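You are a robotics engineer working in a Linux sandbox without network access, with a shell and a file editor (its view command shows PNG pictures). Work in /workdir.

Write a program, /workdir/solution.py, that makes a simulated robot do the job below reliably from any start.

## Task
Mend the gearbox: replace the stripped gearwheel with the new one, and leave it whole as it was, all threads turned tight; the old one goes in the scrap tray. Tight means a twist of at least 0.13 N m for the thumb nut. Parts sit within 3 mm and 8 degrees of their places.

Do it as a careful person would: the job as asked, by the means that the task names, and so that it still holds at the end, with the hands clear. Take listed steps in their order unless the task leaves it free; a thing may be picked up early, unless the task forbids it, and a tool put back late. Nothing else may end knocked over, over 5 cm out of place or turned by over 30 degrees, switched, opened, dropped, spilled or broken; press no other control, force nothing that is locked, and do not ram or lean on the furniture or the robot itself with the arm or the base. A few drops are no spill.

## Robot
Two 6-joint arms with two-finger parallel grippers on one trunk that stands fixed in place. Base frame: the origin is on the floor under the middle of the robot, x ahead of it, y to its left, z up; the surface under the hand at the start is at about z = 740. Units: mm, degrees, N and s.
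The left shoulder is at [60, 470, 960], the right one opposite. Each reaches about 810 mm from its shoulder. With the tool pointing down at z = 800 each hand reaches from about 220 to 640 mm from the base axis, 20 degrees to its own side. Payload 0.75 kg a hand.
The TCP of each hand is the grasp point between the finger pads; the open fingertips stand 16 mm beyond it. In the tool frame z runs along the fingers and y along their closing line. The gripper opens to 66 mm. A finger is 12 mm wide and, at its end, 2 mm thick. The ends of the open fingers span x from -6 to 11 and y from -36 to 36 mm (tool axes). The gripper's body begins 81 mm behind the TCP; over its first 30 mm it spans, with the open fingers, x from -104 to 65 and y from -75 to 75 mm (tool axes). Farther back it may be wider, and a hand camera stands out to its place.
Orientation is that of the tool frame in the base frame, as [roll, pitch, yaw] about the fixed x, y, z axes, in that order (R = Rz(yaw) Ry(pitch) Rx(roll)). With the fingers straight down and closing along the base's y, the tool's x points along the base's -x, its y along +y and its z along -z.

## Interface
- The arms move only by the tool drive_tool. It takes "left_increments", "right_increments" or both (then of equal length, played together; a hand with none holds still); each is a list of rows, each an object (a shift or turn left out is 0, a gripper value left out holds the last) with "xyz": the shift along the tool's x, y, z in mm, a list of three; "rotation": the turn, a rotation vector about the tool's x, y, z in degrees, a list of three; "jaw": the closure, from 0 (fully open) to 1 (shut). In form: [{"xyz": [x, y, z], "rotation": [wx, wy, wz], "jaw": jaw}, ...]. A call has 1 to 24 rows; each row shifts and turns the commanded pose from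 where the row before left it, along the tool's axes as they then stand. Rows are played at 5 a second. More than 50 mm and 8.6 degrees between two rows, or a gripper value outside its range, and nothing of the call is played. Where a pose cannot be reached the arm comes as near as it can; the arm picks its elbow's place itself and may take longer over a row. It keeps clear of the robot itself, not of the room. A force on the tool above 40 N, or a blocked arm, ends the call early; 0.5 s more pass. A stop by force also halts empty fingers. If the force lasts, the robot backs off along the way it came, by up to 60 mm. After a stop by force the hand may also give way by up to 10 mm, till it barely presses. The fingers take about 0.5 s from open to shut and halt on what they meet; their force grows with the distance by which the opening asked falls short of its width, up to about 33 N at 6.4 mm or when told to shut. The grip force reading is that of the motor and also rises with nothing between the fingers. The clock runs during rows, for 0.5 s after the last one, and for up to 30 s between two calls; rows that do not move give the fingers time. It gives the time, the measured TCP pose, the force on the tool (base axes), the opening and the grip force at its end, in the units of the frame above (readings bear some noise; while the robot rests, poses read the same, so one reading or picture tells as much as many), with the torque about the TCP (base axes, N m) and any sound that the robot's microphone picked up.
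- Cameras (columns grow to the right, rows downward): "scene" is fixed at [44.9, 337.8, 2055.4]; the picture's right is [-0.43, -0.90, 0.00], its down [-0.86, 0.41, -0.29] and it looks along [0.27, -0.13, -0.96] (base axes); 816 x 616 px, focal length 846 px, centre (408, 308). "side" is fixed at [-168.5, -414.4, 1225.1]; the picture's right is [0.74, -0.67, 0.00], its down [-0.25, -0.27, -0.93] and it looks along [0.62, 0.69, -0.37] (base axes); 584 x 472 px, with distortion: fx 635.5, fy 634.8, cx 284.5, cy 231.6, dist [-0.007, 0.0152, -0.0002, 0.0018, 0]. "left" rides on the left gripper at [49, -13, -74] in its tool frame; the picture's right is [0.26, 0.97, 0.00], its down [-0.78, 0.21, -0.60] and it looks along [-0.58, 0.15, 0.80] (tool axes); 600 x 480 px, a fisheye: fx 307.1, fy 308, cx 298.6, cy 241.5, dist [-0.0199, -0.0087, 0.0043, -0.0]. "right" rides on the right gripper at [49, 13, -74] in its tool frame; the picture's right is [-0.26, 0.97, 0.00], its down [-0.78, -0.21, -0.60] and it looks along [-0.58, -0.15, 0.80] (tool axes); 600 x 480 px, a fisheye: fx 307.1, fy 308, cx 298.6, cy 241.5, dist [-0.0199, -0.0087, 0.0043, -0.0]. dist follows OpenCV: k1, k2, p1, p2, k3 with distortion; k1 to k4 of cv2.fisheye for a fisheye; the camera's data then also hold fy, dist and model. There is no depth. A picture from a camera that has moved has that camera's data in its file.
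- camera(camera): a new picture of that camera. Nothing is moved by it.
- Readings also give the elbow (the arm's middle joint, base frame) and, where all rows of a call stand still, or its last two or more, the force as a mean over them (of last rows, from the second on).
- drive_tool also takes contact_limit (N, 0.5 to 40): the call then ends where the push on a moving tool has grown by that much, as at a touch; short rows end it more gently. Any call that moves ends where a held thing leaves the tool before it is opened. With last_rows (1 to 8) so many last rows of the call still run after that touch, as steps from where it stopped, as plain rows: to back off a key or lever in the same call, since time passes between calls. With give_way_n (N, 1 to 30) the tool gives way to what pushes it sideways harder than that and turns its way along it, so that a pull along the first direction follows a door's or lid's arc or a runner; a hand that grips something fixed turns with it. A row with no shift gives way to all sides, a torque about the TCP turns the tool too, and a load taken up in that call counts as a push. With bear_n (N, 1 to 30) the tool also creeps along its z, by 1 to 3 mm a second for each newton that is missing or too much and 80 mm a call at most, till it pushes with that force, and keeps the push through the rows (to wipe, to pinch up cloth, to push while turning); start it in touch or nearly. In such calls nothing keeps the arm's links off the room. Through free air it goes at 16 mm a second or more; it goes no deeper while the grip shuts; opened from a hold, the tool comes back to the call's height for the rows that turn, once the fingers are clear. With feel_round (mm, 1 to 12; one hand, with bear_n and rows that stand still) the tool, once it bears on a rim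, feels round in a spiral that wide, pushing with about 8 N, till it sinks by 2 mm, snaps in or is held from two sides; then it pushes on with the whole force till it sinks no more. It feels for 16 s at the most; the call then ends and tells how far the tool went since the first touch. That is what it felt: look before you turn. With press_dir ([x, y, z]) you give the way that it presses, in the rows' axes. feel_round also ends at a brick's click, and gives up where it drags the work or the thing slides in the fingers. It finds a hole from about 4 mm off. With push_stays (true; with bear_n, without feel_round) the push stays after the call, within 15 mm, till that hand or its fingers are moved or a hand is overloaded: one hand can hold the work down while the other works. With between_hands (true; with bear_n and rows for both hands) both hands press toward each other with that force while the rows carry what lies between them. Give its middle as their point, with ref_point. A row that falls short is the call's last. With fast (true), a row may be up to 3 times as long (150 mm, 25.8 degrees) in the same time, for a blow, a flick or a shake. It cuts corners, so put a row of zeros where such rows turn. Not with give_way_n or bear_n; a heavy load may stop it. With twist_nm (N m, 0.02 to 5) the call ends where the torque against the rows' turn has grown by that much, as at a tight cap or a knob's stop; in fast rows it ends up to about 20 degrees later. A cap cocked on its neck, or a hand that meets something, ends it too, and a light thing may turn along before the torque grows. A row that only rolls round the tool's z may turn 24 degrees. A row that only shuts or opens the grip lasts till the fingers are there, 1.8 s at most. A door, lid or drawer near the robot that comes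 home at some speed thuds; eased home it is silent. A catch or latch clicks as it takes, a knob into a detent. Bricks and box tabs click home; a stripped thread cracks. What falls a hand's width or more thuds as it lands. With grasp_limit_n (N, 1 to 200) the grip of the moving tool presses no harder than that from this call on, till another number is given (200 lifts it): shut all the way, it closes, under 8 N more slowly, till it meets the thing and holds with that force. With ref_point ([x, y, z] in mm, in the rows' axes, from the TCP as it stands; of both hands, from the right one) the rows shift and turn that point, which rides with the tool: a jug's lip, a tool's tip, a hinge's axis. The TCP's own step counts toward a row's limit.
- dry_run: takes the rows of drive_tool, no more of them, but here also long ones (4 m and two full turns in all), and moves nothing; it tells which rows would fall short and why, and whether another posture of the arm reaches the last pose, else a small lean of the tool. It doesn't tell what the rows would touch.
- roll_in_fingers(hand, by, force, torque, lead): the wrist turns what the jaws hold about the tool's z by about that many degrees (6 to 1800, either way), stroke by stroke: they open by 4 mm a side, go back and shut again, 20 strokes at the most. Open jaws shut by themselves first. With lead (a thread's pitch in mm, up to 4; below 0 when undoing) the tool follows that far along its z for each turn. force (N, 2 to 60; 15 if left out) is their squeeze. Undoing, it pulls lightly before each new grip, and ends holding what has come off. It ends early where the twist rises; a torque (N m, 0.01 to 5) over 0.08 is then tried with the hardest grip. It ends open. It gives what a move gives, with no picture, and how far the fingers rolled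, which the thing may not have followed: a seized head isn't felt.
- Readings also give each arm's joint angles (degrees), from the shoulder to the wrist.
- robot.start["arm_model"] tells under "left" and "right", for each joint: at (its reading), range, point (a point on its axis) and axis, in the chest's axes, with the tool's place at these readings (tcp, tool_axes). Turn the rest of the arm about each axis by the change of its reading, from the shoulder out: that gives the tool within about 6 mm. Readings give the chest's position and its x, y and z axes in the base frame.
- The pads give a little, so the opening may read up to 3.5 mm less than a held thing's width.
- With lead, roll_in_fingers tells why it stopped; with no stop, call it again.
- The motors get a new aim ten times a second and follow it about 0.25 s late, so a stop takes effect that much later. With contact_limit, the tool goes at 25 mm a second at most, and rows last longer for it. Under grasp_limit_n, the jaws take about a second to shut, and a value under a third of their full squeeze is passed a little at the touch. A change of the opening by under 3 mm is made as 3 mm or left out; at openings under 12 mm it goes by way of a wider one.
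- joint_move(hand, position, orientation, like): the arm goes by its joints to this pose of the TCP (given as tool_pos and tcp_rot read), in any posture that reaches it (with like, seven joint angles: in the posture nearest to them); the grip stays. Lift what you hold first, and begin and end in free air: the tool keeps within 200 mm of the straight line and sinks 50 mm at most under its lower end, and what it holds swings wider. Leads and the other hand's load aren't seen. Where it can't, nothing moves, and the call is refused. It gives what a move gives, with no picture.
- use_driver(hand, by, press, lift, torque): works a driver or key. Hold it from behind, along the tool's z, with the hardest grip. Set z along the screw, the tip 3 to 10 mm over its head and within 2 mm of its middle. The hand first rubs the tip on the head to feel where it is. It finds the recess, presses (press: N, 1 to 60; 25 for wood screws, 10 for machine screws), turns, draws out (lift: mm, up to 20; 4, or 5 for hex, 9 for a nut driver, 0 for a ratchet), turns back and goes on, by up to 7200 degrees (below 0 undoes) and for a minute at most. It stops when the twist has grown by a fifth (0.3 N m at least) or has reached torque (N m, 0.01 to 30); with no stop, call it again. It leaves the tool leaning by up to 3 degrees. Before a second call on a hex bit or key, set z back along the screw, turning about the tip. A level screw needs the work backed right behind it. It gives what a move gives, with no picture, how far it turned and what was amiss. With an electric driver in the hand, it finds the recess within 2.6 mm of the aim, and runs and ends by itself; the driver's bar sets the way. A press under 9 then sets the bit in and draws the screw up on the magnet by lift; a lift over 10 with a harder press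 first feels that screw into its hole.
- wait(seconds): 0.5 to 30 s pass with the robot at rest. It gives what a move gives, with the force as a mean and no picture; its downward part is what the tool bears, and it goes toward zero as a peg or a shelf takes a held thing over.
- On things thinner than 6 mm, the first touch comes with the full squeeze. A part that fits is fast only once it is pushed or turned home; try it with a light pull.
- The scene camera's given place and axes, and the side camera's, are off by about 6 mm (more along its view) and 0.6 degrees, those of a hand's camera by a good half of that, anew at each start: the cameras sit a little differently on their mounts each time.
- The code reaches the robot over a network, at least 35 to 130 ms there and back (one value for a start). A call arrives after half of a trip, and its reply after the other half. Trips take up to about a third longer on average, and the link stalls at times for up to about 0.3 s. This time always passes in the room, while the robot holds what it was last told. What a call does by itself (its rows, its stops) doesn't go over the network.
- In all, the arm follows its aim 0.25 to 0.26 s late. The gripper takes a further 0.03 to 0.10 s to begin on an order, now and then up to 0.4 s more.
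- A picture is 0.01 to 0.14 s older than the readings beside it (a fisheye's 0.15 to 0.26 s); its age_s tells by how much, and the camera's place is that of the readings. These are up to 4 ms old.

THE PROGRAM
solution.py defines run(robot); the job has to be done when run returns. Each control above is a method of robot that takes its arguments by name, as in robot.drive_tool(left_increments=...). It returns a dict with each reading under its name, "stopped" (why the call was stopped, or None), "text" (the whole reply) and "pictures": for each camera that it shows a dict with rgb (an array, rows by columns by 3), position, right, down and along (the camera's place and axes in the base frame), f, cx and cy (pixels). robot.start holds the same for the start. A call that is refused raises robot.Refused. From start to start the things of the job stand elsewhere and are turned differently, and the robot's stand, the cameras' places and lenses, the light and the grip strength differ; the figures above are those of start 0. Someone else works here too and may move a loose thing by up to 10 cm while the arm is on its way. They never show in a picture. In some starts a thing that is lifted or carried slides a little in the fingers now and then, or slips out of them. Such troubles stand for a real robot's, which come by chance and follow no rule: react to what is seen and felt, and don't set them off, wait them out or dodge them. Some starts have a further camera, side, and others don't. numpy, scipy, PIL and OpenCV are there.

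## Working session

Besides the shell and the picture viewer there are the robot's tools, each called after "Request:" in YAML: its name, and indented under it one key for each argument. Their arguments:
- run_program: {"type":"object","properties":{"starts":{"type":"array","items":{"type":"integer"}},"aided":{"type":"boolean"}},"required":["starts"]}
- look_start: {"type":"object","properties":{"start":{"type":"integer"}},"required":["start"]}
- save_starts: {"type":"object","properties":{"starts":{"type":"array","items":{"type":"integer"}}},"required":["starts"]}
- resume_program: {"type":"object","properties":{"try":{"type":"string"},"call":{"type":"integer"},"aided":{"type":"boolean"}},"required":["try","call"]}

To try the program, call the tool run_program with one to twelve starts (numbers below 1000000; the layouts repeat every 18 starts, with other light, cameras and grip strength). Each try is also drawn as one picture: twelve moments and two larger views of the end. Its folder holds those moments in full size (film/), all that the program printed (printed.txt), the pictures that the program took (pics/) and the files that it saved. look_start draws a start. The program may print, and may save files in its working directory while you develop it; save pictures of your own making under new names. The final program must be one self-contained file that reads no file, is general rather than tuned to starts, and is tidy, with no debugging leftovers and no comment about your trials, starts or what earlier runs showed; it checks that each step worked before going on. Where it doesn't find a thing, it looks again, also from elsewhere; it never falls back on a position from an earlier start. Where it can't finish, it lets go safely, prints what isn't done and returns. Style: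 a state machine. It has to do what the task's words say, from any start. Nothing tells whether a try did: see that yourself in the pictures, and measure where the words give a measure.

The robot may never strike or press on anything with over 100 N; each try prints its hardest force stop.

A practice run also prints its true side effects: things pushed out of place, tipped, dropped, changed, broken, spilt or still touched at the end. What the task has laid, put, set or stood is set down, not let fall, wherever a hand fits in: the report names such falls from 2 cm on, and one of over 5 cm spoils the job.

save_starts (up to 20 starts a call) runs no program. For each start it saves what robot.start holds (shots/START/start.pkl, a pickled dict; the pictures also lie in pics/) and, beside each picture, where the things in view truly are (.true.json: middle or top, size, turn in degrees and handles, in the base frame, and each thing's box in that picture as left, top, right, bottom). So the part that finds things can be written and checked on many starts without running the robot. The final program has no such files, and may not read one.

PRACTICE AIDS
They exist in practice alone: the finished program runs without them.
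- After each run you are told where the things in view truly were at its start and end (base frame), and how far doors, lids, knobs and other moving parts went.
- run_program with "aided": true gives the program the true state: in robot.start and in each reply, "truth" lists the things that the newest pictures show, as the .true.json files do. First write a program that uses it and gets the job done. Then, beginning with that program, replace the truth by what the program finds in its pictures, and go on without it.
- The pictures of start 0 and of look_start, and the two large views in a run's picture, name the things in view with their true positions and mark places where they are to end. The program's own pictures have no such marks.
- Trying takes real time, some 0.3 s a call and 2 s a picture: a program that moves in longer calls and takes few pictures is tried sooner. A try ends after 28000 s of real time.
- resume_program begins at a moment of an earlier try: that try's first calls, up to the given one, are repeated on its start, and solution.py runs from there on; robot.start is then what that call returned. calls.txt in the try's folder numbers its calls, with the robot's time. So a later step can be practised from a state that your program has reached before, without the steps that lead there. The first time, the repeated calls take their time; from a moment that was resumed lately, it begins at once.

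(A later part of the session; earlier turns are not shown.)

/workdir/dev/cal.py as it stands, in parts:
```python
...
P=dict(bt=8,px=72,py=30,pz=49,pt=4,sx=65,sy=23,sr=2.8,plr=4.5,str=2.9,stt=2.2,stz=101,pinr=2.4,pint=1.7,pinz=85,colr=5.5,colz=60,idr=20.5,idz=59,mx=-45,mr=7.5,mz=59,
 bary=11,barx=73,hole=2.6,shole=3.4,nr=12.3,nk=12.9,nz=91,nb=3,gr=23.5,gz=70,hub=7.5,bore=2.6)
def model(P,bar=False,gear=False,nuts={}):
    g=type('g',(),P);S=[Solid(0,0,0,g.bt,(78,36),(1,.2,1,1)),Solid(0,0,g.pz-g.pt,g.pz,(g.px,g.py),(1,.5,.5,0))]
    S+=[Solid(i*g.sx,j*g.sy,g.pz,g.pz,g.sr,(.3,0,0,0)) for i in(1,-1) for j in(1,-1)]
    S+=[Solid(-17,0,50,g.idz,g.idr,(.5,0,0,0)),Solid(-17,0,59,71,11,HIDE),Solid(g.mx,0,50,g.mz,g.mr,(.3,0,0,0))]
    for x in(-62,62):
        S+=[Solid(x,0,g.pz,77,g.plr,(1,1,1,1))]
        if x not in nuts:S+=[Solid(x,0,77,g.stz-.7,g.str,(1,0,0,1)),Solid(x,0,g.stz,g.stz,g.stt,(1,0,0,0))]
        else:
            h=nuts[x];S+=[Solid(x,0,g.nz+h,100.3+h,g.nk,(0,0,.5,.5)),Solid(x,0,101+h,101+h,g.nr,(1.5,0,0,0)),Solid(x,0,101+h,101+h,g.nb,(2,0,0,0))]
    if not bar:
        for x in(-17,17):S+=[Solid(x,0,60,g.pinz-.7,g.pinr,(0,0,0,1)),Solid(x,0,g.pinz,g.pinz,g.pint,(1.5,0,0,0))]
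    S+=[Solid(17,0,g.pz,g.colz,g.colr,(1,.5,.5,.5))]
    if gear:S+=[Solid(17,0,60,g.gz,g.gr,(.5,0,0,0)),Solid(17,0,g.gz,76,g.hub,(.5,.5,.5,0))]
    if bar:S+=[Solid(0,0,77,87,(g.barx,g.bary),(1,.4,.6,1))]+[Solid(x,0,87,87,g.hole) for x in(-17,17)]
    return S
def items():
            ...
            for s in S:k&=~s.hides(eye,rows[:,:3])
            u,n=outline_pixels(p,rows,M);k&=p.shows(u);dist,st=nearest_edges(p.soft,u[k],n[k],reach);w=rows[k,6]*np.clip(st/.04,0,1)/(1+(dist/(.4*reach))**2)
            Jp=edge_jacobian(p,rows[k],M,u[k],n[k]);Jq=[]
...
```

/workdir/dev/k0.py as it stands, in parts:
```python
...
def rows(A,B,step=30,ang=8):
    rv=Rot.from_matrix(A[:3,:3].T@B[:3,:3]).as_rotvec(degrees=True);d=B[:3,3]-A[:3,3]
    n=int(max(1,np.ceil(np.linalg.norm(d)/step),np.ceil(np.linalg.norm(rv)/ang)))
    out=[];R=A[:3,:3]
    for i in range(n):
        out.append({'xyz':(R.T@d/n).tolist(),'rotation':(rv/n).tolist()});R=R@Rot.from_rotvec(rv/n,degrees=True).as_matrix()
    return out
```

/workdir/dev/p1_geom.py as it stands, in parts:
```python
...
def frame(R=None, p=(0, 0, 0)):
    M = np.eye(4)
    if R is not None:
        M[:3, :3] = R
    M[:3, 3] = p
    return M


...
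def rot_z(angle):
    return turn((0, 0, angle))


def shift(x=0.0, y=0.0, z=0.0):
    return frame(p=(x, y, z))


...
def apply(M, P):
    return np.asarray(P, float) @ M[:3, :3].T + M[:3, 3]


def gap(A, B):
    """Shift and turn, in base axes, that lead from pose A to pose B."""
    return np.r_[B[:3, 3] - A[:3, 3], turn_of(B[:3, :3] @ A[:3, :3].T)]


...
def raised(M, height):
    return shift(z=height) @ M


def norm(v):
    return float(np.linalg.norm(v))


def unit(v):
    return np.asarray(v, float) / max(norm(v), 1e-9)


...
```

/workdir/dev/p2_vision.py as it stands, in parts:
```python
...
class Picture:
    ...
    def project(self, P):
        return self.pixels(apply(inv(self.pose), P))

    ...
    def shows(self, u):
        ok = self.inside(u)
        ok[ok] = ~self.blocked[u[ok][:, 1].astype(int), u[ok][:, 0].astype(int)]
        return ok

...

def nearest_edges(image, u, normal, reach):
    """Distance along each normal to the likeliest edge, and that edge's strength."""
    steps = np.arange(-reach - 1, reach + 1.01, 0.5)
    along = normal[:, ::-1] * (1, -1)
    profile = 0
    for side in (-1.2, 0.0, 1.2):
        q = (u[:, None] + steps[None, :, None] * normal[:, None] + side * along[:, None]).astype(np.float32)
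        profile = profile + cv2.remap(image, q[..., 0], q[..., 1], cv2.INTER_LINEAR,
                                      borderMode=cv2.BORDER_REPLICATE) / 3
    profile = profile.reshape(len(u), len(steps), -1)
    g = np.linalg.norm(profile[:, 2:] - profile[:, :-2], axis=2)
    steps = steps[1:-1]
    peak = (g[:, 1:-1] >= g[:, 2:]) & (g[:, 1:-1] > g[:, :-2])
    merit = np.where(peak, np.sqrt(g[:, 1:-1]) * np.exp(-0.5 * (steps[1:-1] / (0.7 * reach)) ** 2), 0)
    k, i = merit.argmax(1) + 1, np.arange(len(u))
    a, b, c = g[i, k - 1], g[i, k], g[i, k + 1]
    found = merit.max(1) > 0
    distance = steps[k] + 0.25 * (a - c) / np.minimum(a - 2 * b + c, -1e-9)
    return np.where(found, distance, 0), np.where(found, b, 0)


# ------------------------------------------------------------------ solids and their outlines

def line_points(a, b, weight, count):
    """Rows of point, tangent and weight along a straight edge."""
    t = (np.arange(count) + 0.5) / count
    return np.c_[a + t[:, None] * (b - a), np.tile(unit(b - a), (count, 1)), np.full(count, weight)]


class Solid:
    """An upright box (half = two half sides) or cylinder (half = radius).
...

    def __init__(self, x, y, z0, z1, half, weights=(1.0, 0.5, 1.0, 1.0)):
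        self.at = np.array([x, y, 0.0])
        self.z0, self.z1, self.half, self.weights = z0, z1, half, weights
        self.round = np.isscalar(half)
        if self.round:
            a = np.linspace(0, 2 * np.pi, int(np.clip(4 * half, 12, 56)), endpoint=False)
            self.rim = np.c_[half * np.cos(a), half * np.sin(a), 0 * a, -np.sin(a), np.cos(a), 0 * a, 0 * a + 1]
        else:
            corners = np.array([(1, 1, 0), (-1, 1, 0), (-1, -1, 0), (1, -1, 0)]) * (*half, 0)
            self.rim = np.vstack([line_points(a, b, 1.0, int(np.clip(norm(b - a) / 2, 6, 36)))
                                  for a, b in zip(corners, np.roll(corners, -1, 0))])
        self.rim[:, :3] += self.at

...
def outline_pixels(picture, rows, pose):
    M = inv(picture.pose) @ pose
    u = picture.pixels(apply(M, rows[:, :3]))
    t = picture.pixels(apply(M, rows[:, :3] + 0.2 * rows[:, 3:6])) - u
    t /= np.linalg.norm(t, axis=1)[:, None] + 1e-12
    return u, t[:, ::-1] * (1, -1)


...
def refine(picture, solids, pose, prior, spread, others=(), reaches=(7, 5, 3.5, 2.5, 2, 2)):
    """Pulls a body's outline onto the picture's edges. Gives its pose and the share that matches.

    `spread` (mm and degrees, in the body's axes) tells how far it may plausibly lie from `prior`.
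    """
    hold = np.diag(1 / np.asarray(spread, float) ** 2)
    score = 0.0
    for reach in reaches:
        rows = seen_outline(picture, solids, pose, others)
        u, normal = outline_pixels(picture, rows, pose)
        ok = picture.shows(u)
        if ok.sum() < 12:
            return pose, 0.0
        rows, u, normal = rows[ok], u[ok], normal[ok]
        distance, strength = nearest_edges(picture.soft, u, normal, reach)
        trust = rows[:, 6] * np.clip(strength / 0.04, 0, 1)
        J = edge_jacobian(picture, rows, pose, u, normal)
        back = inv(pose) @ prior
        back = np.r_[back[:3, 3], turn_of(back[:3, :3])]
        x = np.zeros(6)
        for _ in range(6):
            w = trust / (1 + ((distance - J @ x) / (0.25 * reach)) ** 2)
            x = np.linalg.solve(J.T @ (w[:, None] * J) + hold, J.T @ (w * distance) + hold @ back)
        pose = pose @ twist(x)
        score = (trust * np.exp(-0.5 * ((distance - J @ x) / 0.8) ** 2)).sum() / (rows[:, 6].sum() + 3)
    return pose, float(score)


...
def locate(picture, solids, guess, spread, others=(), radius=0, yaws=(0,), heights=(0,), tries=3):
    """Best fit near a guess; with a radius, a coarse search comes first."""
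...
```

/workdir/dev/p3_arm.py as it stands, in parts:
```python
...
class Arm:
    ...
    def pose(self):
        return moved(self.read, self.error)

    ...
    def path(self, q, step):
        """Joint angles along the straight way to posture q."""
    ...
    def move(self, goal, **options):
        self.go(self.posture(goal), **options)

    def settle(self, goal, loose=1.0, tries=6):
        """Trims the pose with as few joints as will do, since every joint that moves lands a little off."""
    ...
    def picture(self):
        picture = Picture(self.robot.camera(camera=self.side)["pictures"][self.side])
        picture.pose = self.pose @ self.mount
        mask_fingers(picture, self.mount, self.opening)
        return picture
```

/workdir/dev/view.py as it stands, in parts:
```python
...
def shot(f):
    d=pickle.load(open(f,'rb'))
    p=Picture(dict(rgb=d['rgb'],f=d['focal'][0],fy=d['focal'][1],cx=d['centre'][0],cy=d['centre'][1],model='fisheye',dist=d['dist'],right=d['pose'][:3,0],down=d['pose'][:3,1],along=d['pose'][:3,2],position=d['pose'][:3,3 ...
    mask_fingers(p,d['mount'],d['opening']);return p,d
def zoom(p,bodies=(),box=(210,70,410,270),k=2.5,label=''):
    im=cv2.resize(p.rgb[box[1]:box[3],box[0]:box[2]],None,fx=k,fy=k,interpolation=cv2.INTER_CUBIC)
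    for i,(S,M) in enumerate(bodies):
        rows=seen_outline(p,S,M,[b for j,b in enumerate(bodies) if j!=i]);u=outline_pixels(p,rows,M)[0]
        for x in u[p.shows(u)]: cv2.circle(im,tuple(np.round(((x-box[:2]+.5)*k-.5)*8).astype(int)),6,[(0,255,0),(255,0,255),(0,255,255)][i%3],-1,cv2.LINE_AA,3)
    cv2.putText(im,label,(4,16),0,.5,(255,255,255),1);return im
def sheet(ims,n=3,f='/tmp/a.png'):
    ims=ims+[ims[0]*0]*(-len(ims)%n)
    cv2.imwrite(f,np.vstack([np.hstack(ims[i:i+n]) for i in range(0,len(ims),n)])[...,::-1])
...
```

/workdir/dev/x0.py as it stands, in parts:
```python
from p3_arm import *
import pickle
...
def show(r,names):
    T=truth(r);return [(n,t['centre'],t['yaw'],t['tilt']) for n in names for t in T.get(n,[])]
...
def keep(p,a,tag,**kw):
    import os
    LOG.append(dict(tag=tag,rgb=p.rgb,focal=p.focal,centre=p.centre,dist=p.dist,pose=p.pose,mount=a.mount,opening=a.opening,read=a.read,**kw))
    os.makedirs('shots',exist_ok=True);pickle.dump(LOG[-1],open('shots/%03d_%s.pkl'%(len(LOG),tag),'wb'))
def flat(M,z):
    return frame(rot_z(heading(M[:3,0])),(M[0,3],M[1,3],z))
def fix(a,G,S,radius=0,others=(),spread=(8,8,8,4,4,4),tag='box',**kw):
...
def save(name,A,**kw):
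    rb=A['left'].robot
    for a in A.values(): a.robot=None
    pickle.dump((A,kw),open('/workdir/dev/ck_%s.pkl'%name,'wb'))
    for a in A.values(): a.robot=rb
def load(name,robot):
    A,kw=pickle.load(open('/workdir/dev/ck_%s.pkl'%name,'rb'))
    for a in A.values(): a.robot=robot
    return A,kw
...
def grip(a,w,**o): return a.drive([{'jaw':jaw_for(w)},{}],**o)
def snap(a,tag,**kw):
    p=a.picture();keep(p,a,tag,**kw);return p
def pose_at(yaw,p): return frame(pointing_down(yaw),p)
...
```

View /tmp/a.png

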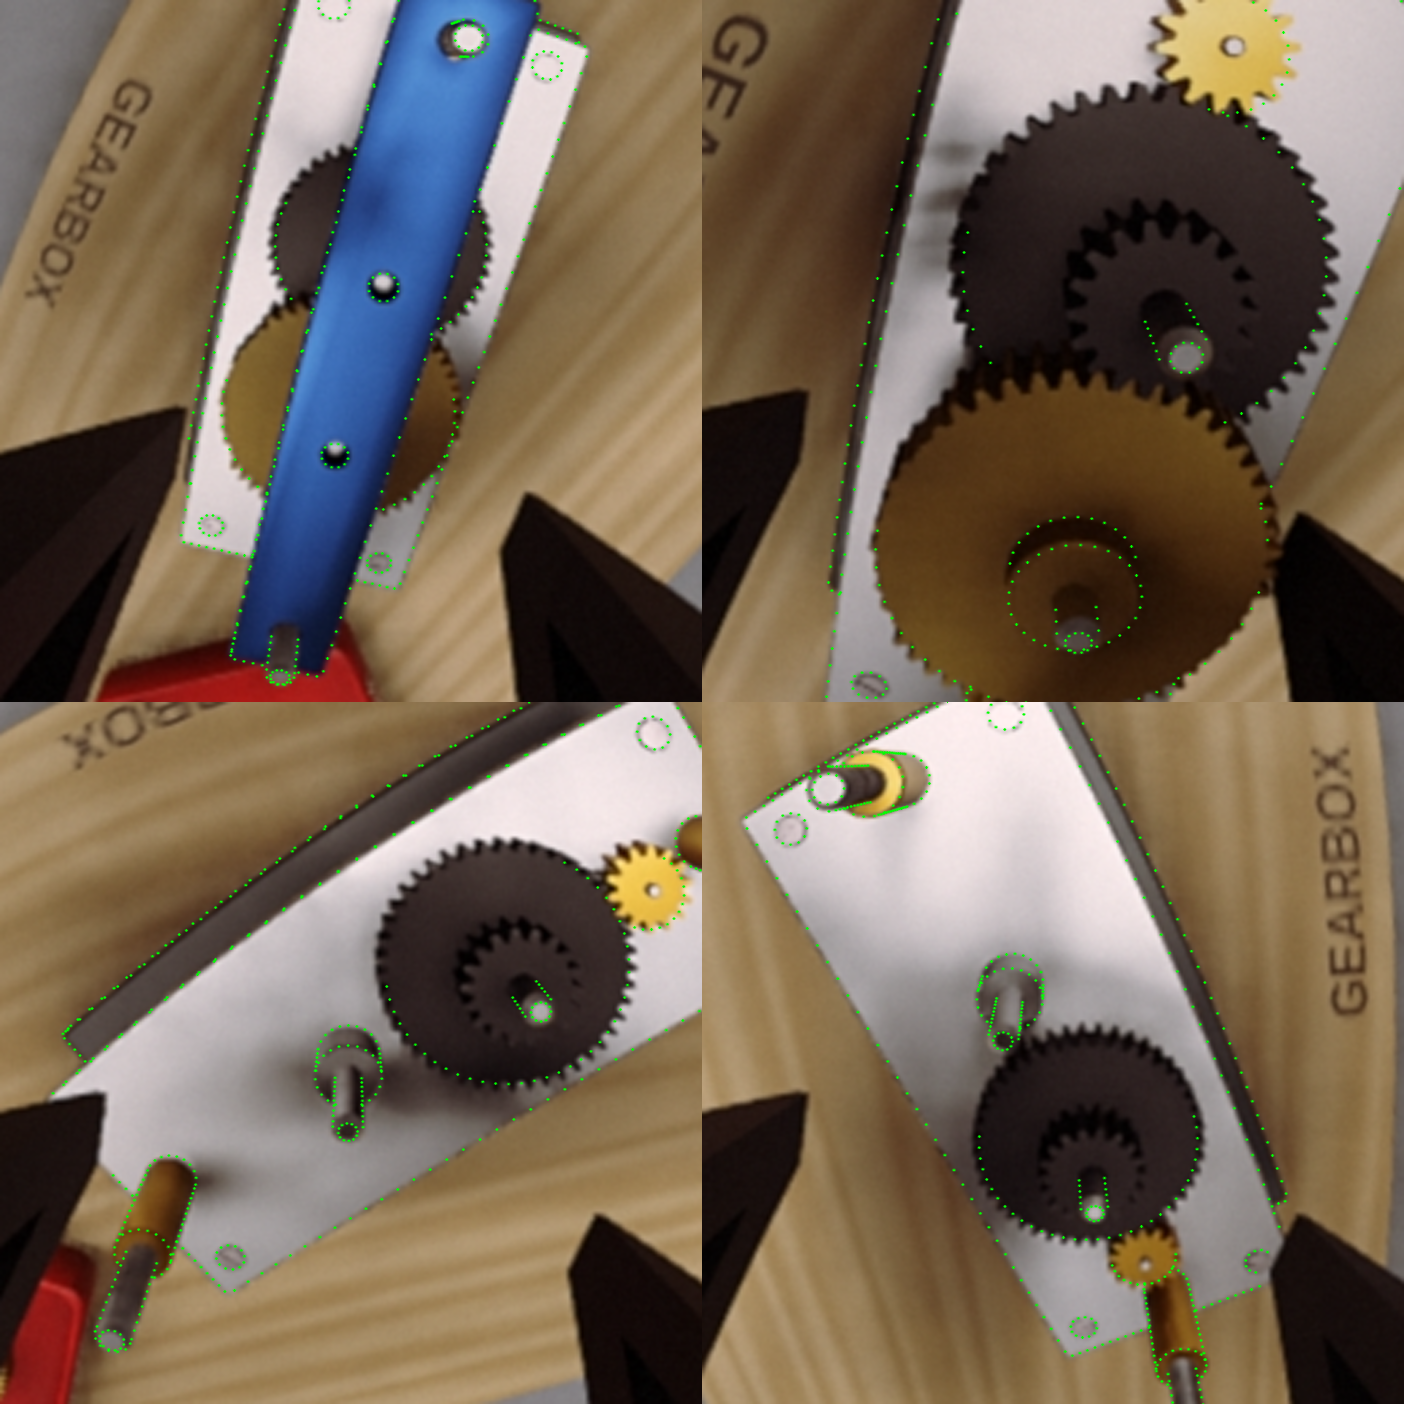

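```bash
cd /workdir/dev; python3 - <<'E'
s=open('p2_vision.py').read()
a=s.index('def nearest_edges');b=s.index('# ------------------------------------------------------------------ solids')
s=s[:a]+'''def nearest_edges(image, u, normal, reach, tooth=0.0):
    """Distance along each normal to the likeliest edge, and that edge's strength.

    A toothed edge is averaged over one tooth (its width in pixels), which leaves the pitch circle.
    """
    width = np.maximum(tooth, np.full(len(u), 3.0))[:, None, None]
    steps = np.arange(-reach - 0.5, reach + 0.51, 0.5)
    along = (normal[:, ::-1] * (1, -1))[:, None] * width
    across = normal[:, None] * np.where(width > 3, 0.38 * width, 0.5)
    centres = u[:, None] + steps[None, :, None] * normal[:, None]
    contrast = 0
    for side in (-0.4, -0.2, 0.0, 0.2, 0.4):
        for sign in (1, -1):
            q = (centres + side * along + sign * across).astype(np.float32)
            contrast = contrast + sign / 5 * cv2.remap(image, q[..., 0], q[..., 1], cv2.INTER_LINEAR,
                                                       borderMode=cv2.BORDER_REPLICATE)
    g = np.linalg.norm(contrast.reshape(len(u), len(steps), -1), axis=2) / np.where(width[:, 0] > 3, 2, 1)
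    peak = (g[:, 1:-1] >= g[:, 2:]) & (g[:, 1:-1] > g[:, :-2])
    merit = np.where(peak, np.sqrt(g[:, 1:-1]) * np.exp(-0.5 * (steps[1:-1] / (0.7 * reach)) ** 2), 0)
    k, i = merit.argmax(1) + 1, np.arange(len(u))
    a, b, c = g[i, k - 1], g[i, k], g[i, k + 1]
    found = merit.max(1) > 0
    distance = steps[k] + 0.25 * (a - c) / np.minimum(a - 2 * b + c, -1e-9)
    return np.where(found, distance, 0), np.where(found, b, 0)


'''+s[b:]
s=s.replace('''    """Rows of point, tangent and weight along a straight edge."""''','''    """Rows of point, tangent, weight and tooth pitch along a straight edge."""''')
s=s.replace("np.tile(unit(b - a), (count, 1)), np.full(count, weight)]","np.tile([*unit(b - a), weight, 0], (count, 1))]")
s=s.replace("weights=(1.0, 0.5, 1.0, 1.0)):","weights=(1.0, 0.5, 1.0, 1.0), tooth=0.0):")
s=s.replace("0 * a, -np.sin(a), np.cos(a), 0 * a, 0 * a + 1]","0 * a, -np.sin(a), np.cos(a), 0 * a, 0 * a, 0 * a + tooth]")
s=s.replace('''    t /= np.linalg.norm(t, axis=1)[:, None] + 1e-12
    return u, t[:, ::-1] * (1, -1)''','''    length = np.linalg.norm(t, axis=1) + 1e-12
    return u, t[:, ::-1] * (1, -1) / length[:, None], rows[:, 7] * length / 0.2''')
s=s.replace('''        u, normal = outline_pixels(picture, rows, pose)
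        ok = picture.shows(u)''','''        u, normal, tooth = outline_pixels(picture, rows, pose)
        ok = picture.shows(u)''')
s=s.replace("nearest_edges(picture.soft, u, normal, reach)","nearest_edges(picture.soft, u, normal, reach, tooth[ok])")
s=s.replace("u, normal = outline_pixels(","u, normal, _ = outline_pixels(")
open('p2_vision.py','w').write(s)
s=open('cal.py').read()
s=s.replace("u,n=outline_pixels(p,rows,M);","u,n,th=outline_pixels(p,rows,M);").replace("u[k],n[k],reach)","u[k],n[k],reach,th[k])")
s=s.replace("g.idr,(.5,0,0,0))","g.idr,(1,0,0,0),3.1)").replace("g.mr,(.3,0,0,0))","g.mr,(.5,0,0,0),3.1)").replace("g.gr,(.5,0,0,0))","g.gr,(1,.5,0,0),3.1)")
s=s.replace("def model(","P.update({k:float(v) for k,v in pickle.load(open('P.pkl','rb')).items()});P.update(idr=20.5,gr=23.5,idz=59,mr=7.5)\ndef model(")
open('cal.py','w').write(s)
E
python3 cal.py | tail -27 | head -8
cat > t11.py <<'E'
from cal import *
P.update(pickle.load(open('P.pkl','rb')));g=type('g',(),P)
NUTM=[Solid(0,0,4.7,13.3,g.nk,(0,0,.5,.5)),Solid(0,0,14,14,g.nr,(1.5,0,0,0)),Solid(0,0,14,14,g.nb,(2,0,0,0))]
GEARM=[Solid(0,0,0,g.gz-60,g.gr,(1,.7,0,0),3.1),Solid(0,0,10,16,g.hub,(.5,.5,.5,0)),Solid(0,0,16,16,2.6,(2,0,0,0))]
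BARM=[Solid(0,0,0,10,(g.barx,g.bary),(1,.4,.6,1))]+[Solid(x,0,10,10,r) for x,r in((17,2.54),(-17,2.54),(62,3.3),(-62,3.3))]
R=lambda r,i:sorted(glob.glob('/workdir/runs/%s*/shots/%03d*.pkl'%(r,i)))[0]
F=np.diag([-1.,1,-1])
if __name__=='__main__':
  ims=[]
  for nm,S,z,L in(('nut',NUTM,20,[('014',i) for i in(2,3,4,5,18,19,20,21)]),('gear',GEARM,15.5,[('015',14),('015',15),('015',16),('016',1),('016',2)]),('bar',BARM,16,[('015',i) for i in(3,4,5,6)])):
    for r,i in L:
        p,d=shot(R(r,i));p.pose=d['mount'];g0=frame(F,(0,0,z))
        M,sc=locate(p,S,g0,(4,1,4,2,2,2),(),15,(0,),(-3,0,3));print(nm,r,i,round(sc,2),gap(g0,M))
        if i in(3,20,15,2,5) and len(ims)<6:ims.append(zoom(p,[(S,M)],(190,60,410,280),2.4))
  sheet(ims)
E
python3 t11.py
```

```text
0.7724482481022453
0.7741200818951555
{'bt': (8.59, 0.2), 'px': (71.57, 0.04), 'py': (29.55, 0.02), 'pz': (48.24, 0.08), 'pt': (1.6, 0.37), 'sx': (64.48, 0.07), 'sy': (22.21, 0.07), 'sr': (3.29, 0.05), 'plr': (5.22, 0.02), 'str': (2.92, 0.02), 'stt': (2.01, 0.03), 'stz': (100.84, 0.08), 'pinr': (2.3, 0.03), 'pint': (1.47, 0.02), 'pinz': (83.3, 0.11), 'colr': (5.88, 0.05), 'colz': (60.0, 0.24), 'idr': (22.17, 0.05), 'idz': (57.26, 0.19), 'mx': (-45.96, 0.11), 'mr': (7.28, 0.1), 'mz': (57.48, 0.36), 'bary': (10.6, 0.02), 'barx': (72.59, 0.07), 'hole': (2.51, 0.03), 'shole': (3.4, 0.71), 'nr': (12.38, 0.02), 'nk': (13.17, 0.06), 'nz': (91.71, 0.16), 'nb': (3.22, 0.03), 'gr': (24.13, 0.05), 'gz': (70.25, 0.12), 'hub': (7.8, 0.07), 'bore': (2.61, 0.71)}
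013_start0/shots/001_box.pkl [ 4.02  7.88 -0.76  3.48  0.64 -0.54]
013_start0/shots/002_box.pkl [ 5.23  7.92 -1.92  3.36  1.77 -1.06]
013_start0/shots/003_box.pkl [ 5.04  7.97 -1.84  3.54  1.64 -1.25]
013_start0/shots/012_box.pkl [ 5.22  8.47 -1.66  3.52  1.44  0.07]
013_start0/shots/013_held.pkl [ 4.73  7.12 -1.37  4.3   1.51 -3.26]
nut 014 2 0.88 [-0.55  0.16  0.95 -0.14  1.04 -0.  ]
nut 014 3 0.85 [-0.96  0.25  1.38 -0.23  0.54  0.  ]
nut 014 4 0.84 [-0.87  0.39  1.53 -0.6   1.11 -0.  ]
nut 014 5 0.87 [-0.23  0.64 -2.76 -2.12  0.66  0.  ]
nut 014 18 0.77 [ 0.3   0.28  1.22  0.    1.31 -0.  ]
nut 014 19 0.79 [ 0.01  0.4   1.6  -0.28  1.1   0.  ]
nut 014 20 0.88 [ 0.29  0.44  1.64 -0.24  2.1   0.  ]
nut 014 21 0.9 [ 0.33  0.57 -1.68 -1.44 -1.07  0.  ]
gear 015 14 0.57 [ 2.66 -0.27 -3.04  3.16 -0.74 -0.  ]
gear 015 15 0.58 [ 2.82 -0.4  -3.34  3.18 -0.66 -0.  ]
gear 015 16 0.57 [ 1.74  0.05 -1.96  2.8  -0.25 -0.  ]
gear 016 1 0.56 [ 2.58 -0.12 -2.8   2.36 -0.29 -0.  ]
gear 016 2 0.57 [ 3.51 -0.3  -3.92  2.7   0.37 -0.  ]
bar 015 3 0.71 [ 1.67  0.18 -0.72 -0.33  0.81  0.12]
bar 015 4 0.81 [ 1.63  0.05 -0.84  0.27  0.69  0.18]
bar 015 5 0.84 [ 1.67  0.11 -0.85 -0.13  0.74  0.18]
bar 015 6 0.8 [ 1.75  0.02 -0.84  0.41  0.66  0.21]
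```

View /tmp/a.png

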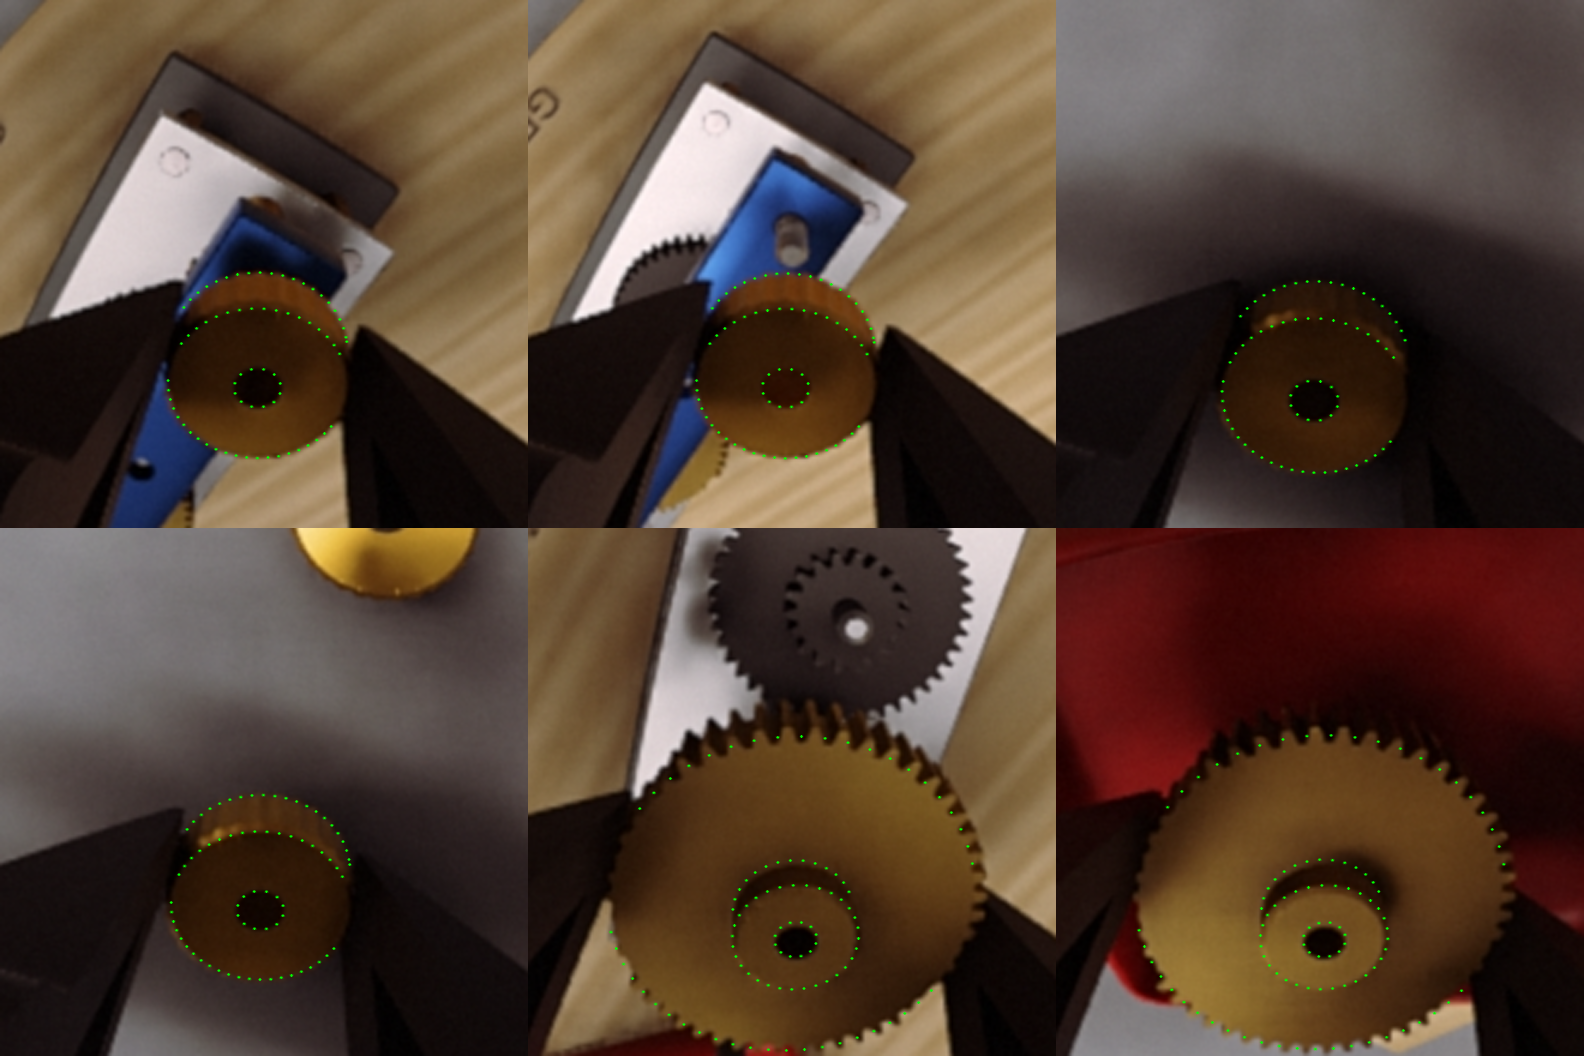

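```bash
cd /workdir/dev; cat > p4_parts.py <<'E'
from p3_arm import *
# ------------------------------------------------------------------ the parts, in mm

TABLE_TOP, BOARD_TOP = 740.0, 749.0
STUD_X, STUD_TOP = 62.0, 101.0
PIN_X, PIN_TOP = 17.0, 83.5
GEAR_SEAT, BAR_SEAT, NUT_SEAT = 60.0, 77.0, 87.0
THREAD_LENGTH, THREAD_PITCH = 6.0, 1.0
UNSEEN = (0, 0, 0, 0)


def disc(x, y, z, radius, weight=1.0):
    return Solid(x, y, z, z, radius, (weight, 0, 0, 0))


def nut_solids(x=0.0, z=0.0):
    return [Solid(x, 0, z + 4.7, z + 13.3, 13.15, (0, 0, 0.5, 0.5)),
            disc(x, 0, z + 14, 12.35, 1.5), disc(x, 0, z + 14, 3.2, 2)]


def bar_solids(z=0.0):
    return [Solid(0, 0, z, z + 10, (72.6, 10.6), (1, 0.4, 0.6, 1))] \
        + [disc(x, 0, z + 10, 2.55) for x in (-PIN_X, PIN_X)] + [disc(x, 0, z + 10, 3.3) for x in (-STUD_X, STUD_X)]


def gear_solids(x=0.0, z=0.0, weight=1.0):
    return [Solid(x, 0, z, z + 10, 23.7, (weight, 0.7 * weight, 0, 0), tooth=3.1),
            Solid(x, 0, z + 10, z + 16, 7.75, (0.5, 0.5, 0.5, 0)), disc(x, 0, z + 16, 2.6, 2 * weight)]


def gearbox_solids(gear, bar, nuts):
    """The gearbox about the middle of its foot, x toward the gearwheel; `nuts` maps a stud to its nut's rise."""
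    solids = [Solid(0, 0, 0, 8.6, (78, 36), (1, 0.2, 1, 1)), Solid(0, 0, 46.7, 48.35, (71.57, 29.55), (1, 0.5, 0.5, 0)),
              Solid(-PIN_X, 0, 50, 58, 21.6, (0.3, 0, 0, 0), tooth=3.1), Solid(-PIN_X, 0, 58, 71, 11, UNSEEN),
              Solid(-45.5, 0, 50, 58, 7.2, (0.3, 0, 0, 0), tooth=3.1),
              Solid(PIN_X, 0, 48.35, GEAR_SEAT, 5.87, (1, 0.5, 0.5, 0.5))]
    solids += [disc(i * 64.6, j * 22.3, 48.35, 3.2, 0.3) for i in (1, -1) for j in (1, -1)]
    for x in (-STUD_X, STUD_X):
        solids.append(Solid(x, 0, 48.35, BAR_SEAT, 5.22, (1, 1, 1, 1)))
        if x in nuts:
            solids += nut_solids(x, NUT_SEAT + nuts[x])
        else:
            solids += [Solid(x, 0, BAR_SEAT, STUD_TOP - 0.7, 2.92, (1, 0, 0, 1)), disc(x, 0, STUD_TOP, 2.0)]
    if gear:
        solids += gear_solids(PIN_X, GEAR_SEAT, 0.3)
    if bar:
        return solids + bar_solids(BAR_SEAT)[:3]
    for x in (-PIN_X, PIN_X):
        solids += [Solid(x, 0, GEAR_SEAT, PIN_TOP - 0.7, 2.3, (0, 0, 0, 1)), disc(x, 0, PIN_TOP, 1.47, 1.5)]
    return solids
E
sed -i 's/^from p3_arm import \*/from p4_parts import */' x0.py
cat >> x0.py <<'E'
FLIP=np.diag([-1.,1,-1])
def held(a,S,H,spread=(3,.7,3,1.5,1.5,2),radius=12,p=None):
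    p=p or a.picture();W=a.pose@H;M,sc=locate(p,S,W,spread,(),radius);H2=inv(a.pose)@M
    print('  held %.2f'%sc,gap(frame(FLIP),H2));return H2,p
def both(a,G,SG,S,H,tag,radius=0,spread=(3,3,2,1,1,2)):
    G,p=fix(a,G,SG,radius,[(S,a.pose@H)],spread,tag,H=H)
    H,p=held(a,S,H,p=p);print('     part in box',gap(np.eye(4),inv(G)@a.pose@H));return G,H
E
cd ..; cat > solution.py <<'E'
import sys;sys.path.insert(0,'/workdir/dev')
from x0 import *
def run(robot):
    A,kw=load('new',robot);a=A['left'];G=frame(rot_z(-65),(357,122,749));a.error=np.array([4.5,8.7,-2.1,3.35,.7,-.8])
    tr=lambda *n:print('    ',show(robot.camera(camera='scene'),n))
    S=gear_solids();N=frame(p=(414,327,749))
    for yaw,z in((-65,60),(10,50),(90,45),(-140,45),(-65,30)):
        a.move(pose_at(yaw,apply(N,(0,0,z))));p=snap(a,'new',G=N);M,sc=locate(p,S,N,(10,10,5,1,1,1),(),40,(0,),(-5,0,5));print(round(sc,2),gap(N,M),a.joints[5])
    N=flat(M,M[2,3]);g=pose_at(-65,apply(N,(0,0,18)));a.move(g);p=snap(a,'new',G=N);M,sc=locate(p,S,N,(3,3,3,1,1,1),(),10);print(round(sc,2),gap(N,M))
    N=flat(M,M[2,3]);g=pose_at(-65,apply(N,(0,0,18)));a.settle(g);grip(a,0,grasp_limit_n=25);print(a.opening)
    H=frame(FLIP,(0,0,18));H,p=held(a,S,H);keep(p,a,'newheld',H=H)
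    a.move(raised(g,30));H,p=held(a,S,H);keep(p,a,'newheld',H=H);a.move(raised(g,130));H,p=held(a,S,H);keep(p,a,'newheld',H=H)
    SG=gearbox_solids(0,0,{})
    T=lambda z,dx=0,dy=0:G@shift(17+dx,dy,z)@inv(H)
    a.move(T(115));G,H=both(a,G,SG,S,H,'ins',25,(8,8,8,3,3,3))
    a.move(T(89));G,H=both(a,G,SG,S,H,'ins');a.settle(T(88))
    save('pin',A,G=G,H=H);print('saved',a.reply['clock'])
    for dx,dy in((0,0),(0,1.5),(0,-2.2),(1.5,0),(-1.5,0),(2.5,0)):
        a.settle(T(87,dx,dy));print('offset',dx,dy,(inv(G)@a.pose@H)[:3,3]);a.move(T(77,dx,dy),step=3);print('   ->',(inv(G)@a.pose@H)[:3,3],a.force)
        G,H=both(a,G,SG,S,H,'ins');tr('gearwheel','gearbox bed');a.move(T(88,dx,dy),step=4);G,H=both(a,G,SG,S,H,'ins')
E
```

```text
(no output)
```

Request:
resume_program:
  try: "runs/016_start0"
  call: 258
  aided: true

```text
start 0: the program ran to its end; ended at 488 s after 77 calls; force stops 0; side effects: gb gear is still touched; picture: runs/017_start0/film.png
truly, at the start (base frame, mm): gearbox bed middle [357.0, 122.0, 799.0], turned -65.0 degrees; idler gear middle [350.0, 137.0, 809.0], turned -65.0 degrees; gearwheel middle [414.0, 327.0, 757.0], turned 135.0 degrees; bearing bar middle [357.0, 122.0, 831.0], turned -65.0 degrees; thumb nut middle [330.0, 178.0, 843.0], turned -65.0 degrees; thumb nut middle [383.0, 66.0, 843.0], turned -65.0 degrees; stripped gearwheel middle [364.0, 106.0, 817.0], turned -65.0 degrees; scrap top [445.0, -42.0, 753.0], turned 149.0 degrees; scrap tray middle [445.0, -42.0, 760.0], turned 149.0 degrees; gearbox work board middle [388.0, 107.0, 744.0], turned -81.0 degrees; blue club t-shirt middle [514.0, -415.0, 775.0], its own corners (two of the hem, then the upper outer ends) [[539.0, -474.0,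 741.0], [491.0, -424.0, 741.0], [525.0, -309.0, 741.0], [553.0, -390.0, 741.0]], the middle of its top edge [536.0, -399.0, 817.0], 17% lying open
truly, at the end (base frame, mm): gearbox bed middle [351.0, 129.0, 799.0], turned -67.0 degrees; idler gear middle [345.0, 144.0, 809.0], turned -67.0 degrees; gearwheel middle [362.0, 112.0, 840.0], turned 136.0 degrees; bearing bar middle [466.0, 456.0, 745.0], turned -91.0 degrees; thumb nut middle [330.0, 442.0, 747.0], turned -145.0 degrees; thumb nut middle [386.0, 443.0, 747.0], turned -141.0 degrees; stripped gearwheel middle [445.0, -44.0, 761.0], turned -52.0 degrees; scrap top [441.0, -44.0, 753.0], turned 149.0 degrees; gearbox work board middle [388.0, 108.0, 744.0], turned -81.0 degrees; scrap tray middle [441.0, -44.0, 760.0], turned 149.0 degrees; blue club t-shirt middle [514.0, -415.0, 775.0], its own corners (two of the hem, then the upper outer ends) [[539.0, -474.0, 741.0], [491.0, -424.0, 741.0], [525.0, -309.0, 741.0], [553.0, -390.0, 741.0]], the middle of its top edge [536.0, -399.0, 817.0], 17% lying open; gearbox leaflet middle [704.0, 207.0, 873.0], turned -97.0 degrees
gearbox bed', [357.0, 122.0, 799.0], -65.0, 0)]
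  fix 0.81 chg [-0.42  0.05 -0.17] box [-0.39  0.79 -0.06] in box [ 21.52   0.96 101.32]
  held 0.32 [ 0.23 -0.19 13.45 -2.79 -2.23  0.03]
     part in box [20.95 -0.03 87.92 -0.61 -0.83 -0.08]
offset 0 -2.2 [17.99 -2.78 87.03]
   -> [18.95 -2.68 85.71] [ 0.8 -1.4 11. ]
  fix 0.36 chg [ 1.44 -0.92 -2.19] box [-0.05  0.8   0.37] in box [ 19.93  -2.58 100.56]
  held 0.30 [-1.6  -0.04 14.27 -2.66 -2.46  0.04]
     part in box [21.61 -2.89 86.3   1.56 -2.75 -0.11]
     [('gearwheel', [363.0, 103.0, 835.0], 145.0, 50), ('gearbox bed', [353.0, 125.0, 799.0], -66.0, 0)]
  fix 0.34 chg [-2.54 -0.93 -0.51] box [-1.18  0.63  0.33] in box [17.99 -1.64 97.92]
  held 0.38 [-2.36 -0.01 14.07 -2.72 -4.53  0.09]
     part in box [20.03 -2.31 83.82  0.06 -3.28 -0.42]
offset 1.5 0 [17.82 -0.26 88.62]
   -> [23.47  2.97 79.95] [ 6.9 -8.3  2.2]
  fix 0.34 chg [ 1.95  1.96 -0.17] box [-0.35  1.51 -1.91] in box [23.51  3.9  96.07]
  held 0.31 [-4.25 -0.03 17.55 -2.08 -3.89  0.1 ]
     part in box [26.21  3.56 78.22  0.66  1.21  2.57]
     [('gearwheel', [368.0, 105.0, 832.0], 148.0, 55), ('gearbox bed', [351.0, 128.0, 799.0], -67.0, 0)]
  fix 0.67 chg [ 0.55 -0.62  2.45] box [-2.9   2.59 -0.62] in box [ 19.31   6.86 107.32]
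  held 0.31 [-7.55 -1.17 18.79 -2.71 -3.6   0.07]
     part in box [25.66  4.36 88.22 -1.66  0.14  1.12]
offset -1.5 0 [14.68 -0.04 87.14]
   -> [16.37  0.9  81.41] [ 1.5 -3.2  9.9]
  fix 0.79 chg [-0.44  0.25  0.21] box [-0.45  0.65  0.04] in box [ 10.73   3.12 100.07]
  held 0.49 [ 0.16  0.13 14.47 -1.06 -4.05  0.13]
     part in box [ 9.68  2.54 85.65 -1.75 -0.47  0.06]
     [('gearwheel', [358.0, 120.0, 840.0], 135.0, 4), ('gearbox bed', [351.0, 129.0, 799.0], -67.0, 0)]
  fix 0.77 chg [0.25 0.2  0.55] box [-0.55 -0.81 -0.03] in box [ 14.14   3.12 100.12]
  held 0.52 [ 0.6  -0.04 13.99 -0.37 -3.45  0.15]
     part in box [12.27  2.7  86.25 -1.15  1.74  0.29]
offset 2.5 0 [18.77  0.41 86.49]
   -> [20.43  0.58 85.38] [-3.3  3.7 10.9]
  fix 0.78 chg [-0.68 -0.   -0.74] box [-0.03  0.53 -0.08] in box [22.16  0.48 98.64]
  held 0.57 [ 0.69 -0.2  14.18  0.31 -0.3   0.16]
     part in box [20.86  0.34 84.5  -0.07  2.19  0.29]
     [('gearwheel', [361.0, 108.0, 839.0], 136.0, 5), ('gearbox bed', [351.0, 129.0, 799.0], -67.0, 0)]
  fix 0.73 chg [-0.57 -0.16  0.7 ] box [0.16 0.17 0.25] in box [18.46  3.04 99.27]
  held 0.59 [ 1.03 -0.32 13.81  0.35  0.39  0.16]
     part in box [17.3   2.6  85.48 -0.79  0.91  0.21]
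```

```bash
cd /workdir/dev; head -42 ../runs/017_start0/printed.txt;  python3 view.py 017; python3 view.py 017 [6,8,10,11,12,16] "(170,20,430,280)"
```

```text
0.69 [ 3.81  7.76  6.38  0.57 -0.49  0.  ] -44.77673220191285
0.65 [ 2.32  4.29  6.51  0.21 -0.21 -0.  ] 29.955232671117695
0.65 [ 6.16  2.63  5.96  0.1  -1.17  0.  ] 109.61718150438446
0.64 [ 6.67  7.7   4.48  0.39 -1.04  0.  ] -120.13267285953606
0.62 [ 3.45  7.35  4.32  0.64 -0.9   0.  ] -45.583558099100415
0.58 [-0.33  0.95 -0.71  0.75 -0.64 -0.  ]
48.0
  held 0.57 [-0.39 -0.17 19.45 -0.82  0.86 -0.  ]
  held 0.52 [-0.66 -0.2  19.83 -0.64  0.66 -0.  ]
  held 0.54 [-1.83 -0.39 21.59 -0.58 -0.82  0.01]
  fix 0.82 chg [ 0.12  0.   -0.05] box [-0.15 -0.08 -0.17] in box [ 15.32  -1.46 133.22]
  held 0.58 [-1.75 -0.01 21.24 -1.13 -1.3   0.  ]
     part in box [ 16.51  -1.75 111.94   0.36   0.21  -0.13]
  fix 0.71 chg [ 0.16 -0.09  0.46] box [0.31 0.24 0.34] in box [ 14.44   0.11 107.78]
  held 0.56 [-1.22 -0.01 20.48 -1.23 -0.59 -0.  ]
     part in box [15.04 -0.46 87.28 -0.29  1.14 -0.57]
saved 430.0
offset 0 0 [16.65 -0.11 87.38]
   -> [23.29  0.03 83.72] [ 3.2 -5.6  7.6]
  fix 0.65 chg [-0.03 -0.03 -0.04] box [ 0.09 -0.35  0.01] in box [ 21.54   0.53 104.15]
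  held 0.29 [-0.39 -0.71 18.08 -2.13 -1.16 -0.  ]
     part in box [22.09 -0.55 86.09  0.96 -1.69  0.01]
     [('gearwheel', [367.0, 100.0, 838.0], 139.0, 29), ('gearbox bed', [357.0, 122.0, 799.0], -65.0, 0)]
  fix 0.75 chg [ 0.23 -0.04  0.33] box [-0.29  0.15  0.15] in box [ 19.15   0.69 103.38]
  held 0.34 [ 1.22 -0.7  15.15 -3.05 -1.2  -0.01]
     part in box [17.56 -0.68 88.31  0.46  0.18 -0.32]
offset 0 1.5 [17.58 -0.29 88.81]
   -> [19.83 -0.16 85.6 ] [-2.5  1.1 11.8]
  fix 0.80 chg [ 0.07  0.13 -0.18] box [ 0.53  0.04 -0.15] in box [ 20.96   0.92 100.74]
  held 0.29 [ 0.17 -0.66 15.71 -3.52 -1.78  0.  ]
     part in box [20.67 -0.57 85.09  0.47 -1.36  0.15]
     [('gearwheel', [367.0, 101.0, 835.0], 141.0, 42), ('gearbox bed', [357.0, 122.0, 799.0], -65.0, 0)]
  fix 0.81 chg [-0.42  0.05 -0.17] box [-0.39  0.79 -0.06] in box [ 21.52   0.96 101.32]
  held 0.32 [ 0.23 -0.19 13.45 -2.79 -2.23  0.03]
     part in box [20.95 -0.03 87.92 -0.61 -0.83 -0.08]
offset 0 -2.2 [17.99 -2.78 87.03]
   -> [18.95 -2.68 85.71] [ 0.8 -1.4 11. ]
  fix 0.36 chg [ 1.44 -0.92 -2.19] box [-0.05  0.8   0.37] in box [ 19.93  -2.58 100.56]
  held 0.30 [-1.6  -0.04 14.27 -2.66 -2.46  0.04]
     part in box [21.61 -2.89 86.3   1.56 -2.75 -0.11]
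     [('gearwheel', [363.0, 103.0, 835.0], 145.0, 50), ('gearbox bed', [353.0, 125.0, 799.0], -66.0, 0)]
  fix 0.34 chg [-2.54 -0.93 -0.51] box [-1.18  0.63  0.33] in box [17.99 -1.64 97.92]
001_new 002_new 003_new 004_new 005_new 006_new 007_newheld 008_newheld 009_newheld 010_ins 011_ins 012_ins 013_ins 014_ins 015_ins 016_ins 017_ins 018_ins 019_ins 020_ins 021_ins 022_ins 023_ins
```

View /tmp/a.png

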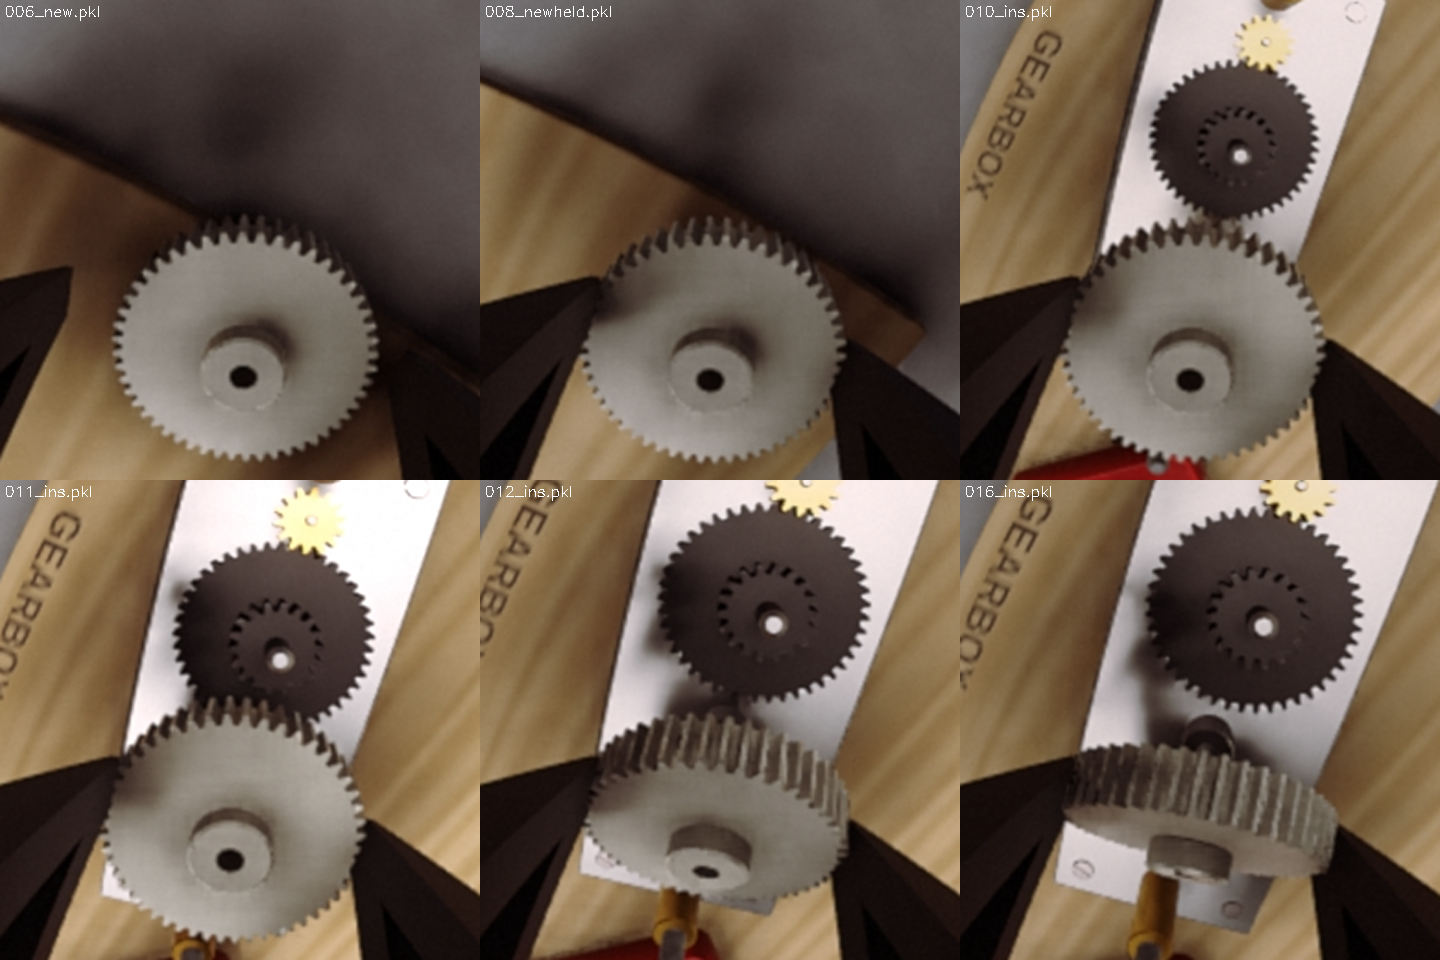

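```bash
cd /workdir/dev; cat > t12.py <<'E'
from view import *
R=lambda r,i:sorted(glob.glob('/workdir/runs/%s*/shots/%03d*.pkl'%(r,i)))[0]
if __name__=='__main__':
  ims=[];S=gear_solids()
  for i in(1,3,5,6):
    p,d=shot(R('017',i));M,sc=locate(p,S,d['G'],(10,10,5,1,1,1),(),40,(0,),(-5,0,5));u=p.project(apply(M,(0,0,10)));u=u.astype(int);w=60 if i<5 else 85
    ims.append(zoom(p,[(S,M)],(u[0]-w,u[1]-w,u[0]+w,u[1]+w),340/w)[:680,:680])
  sheet(ims,2)
E
python3 t12.py
```

```text
(no output)
```

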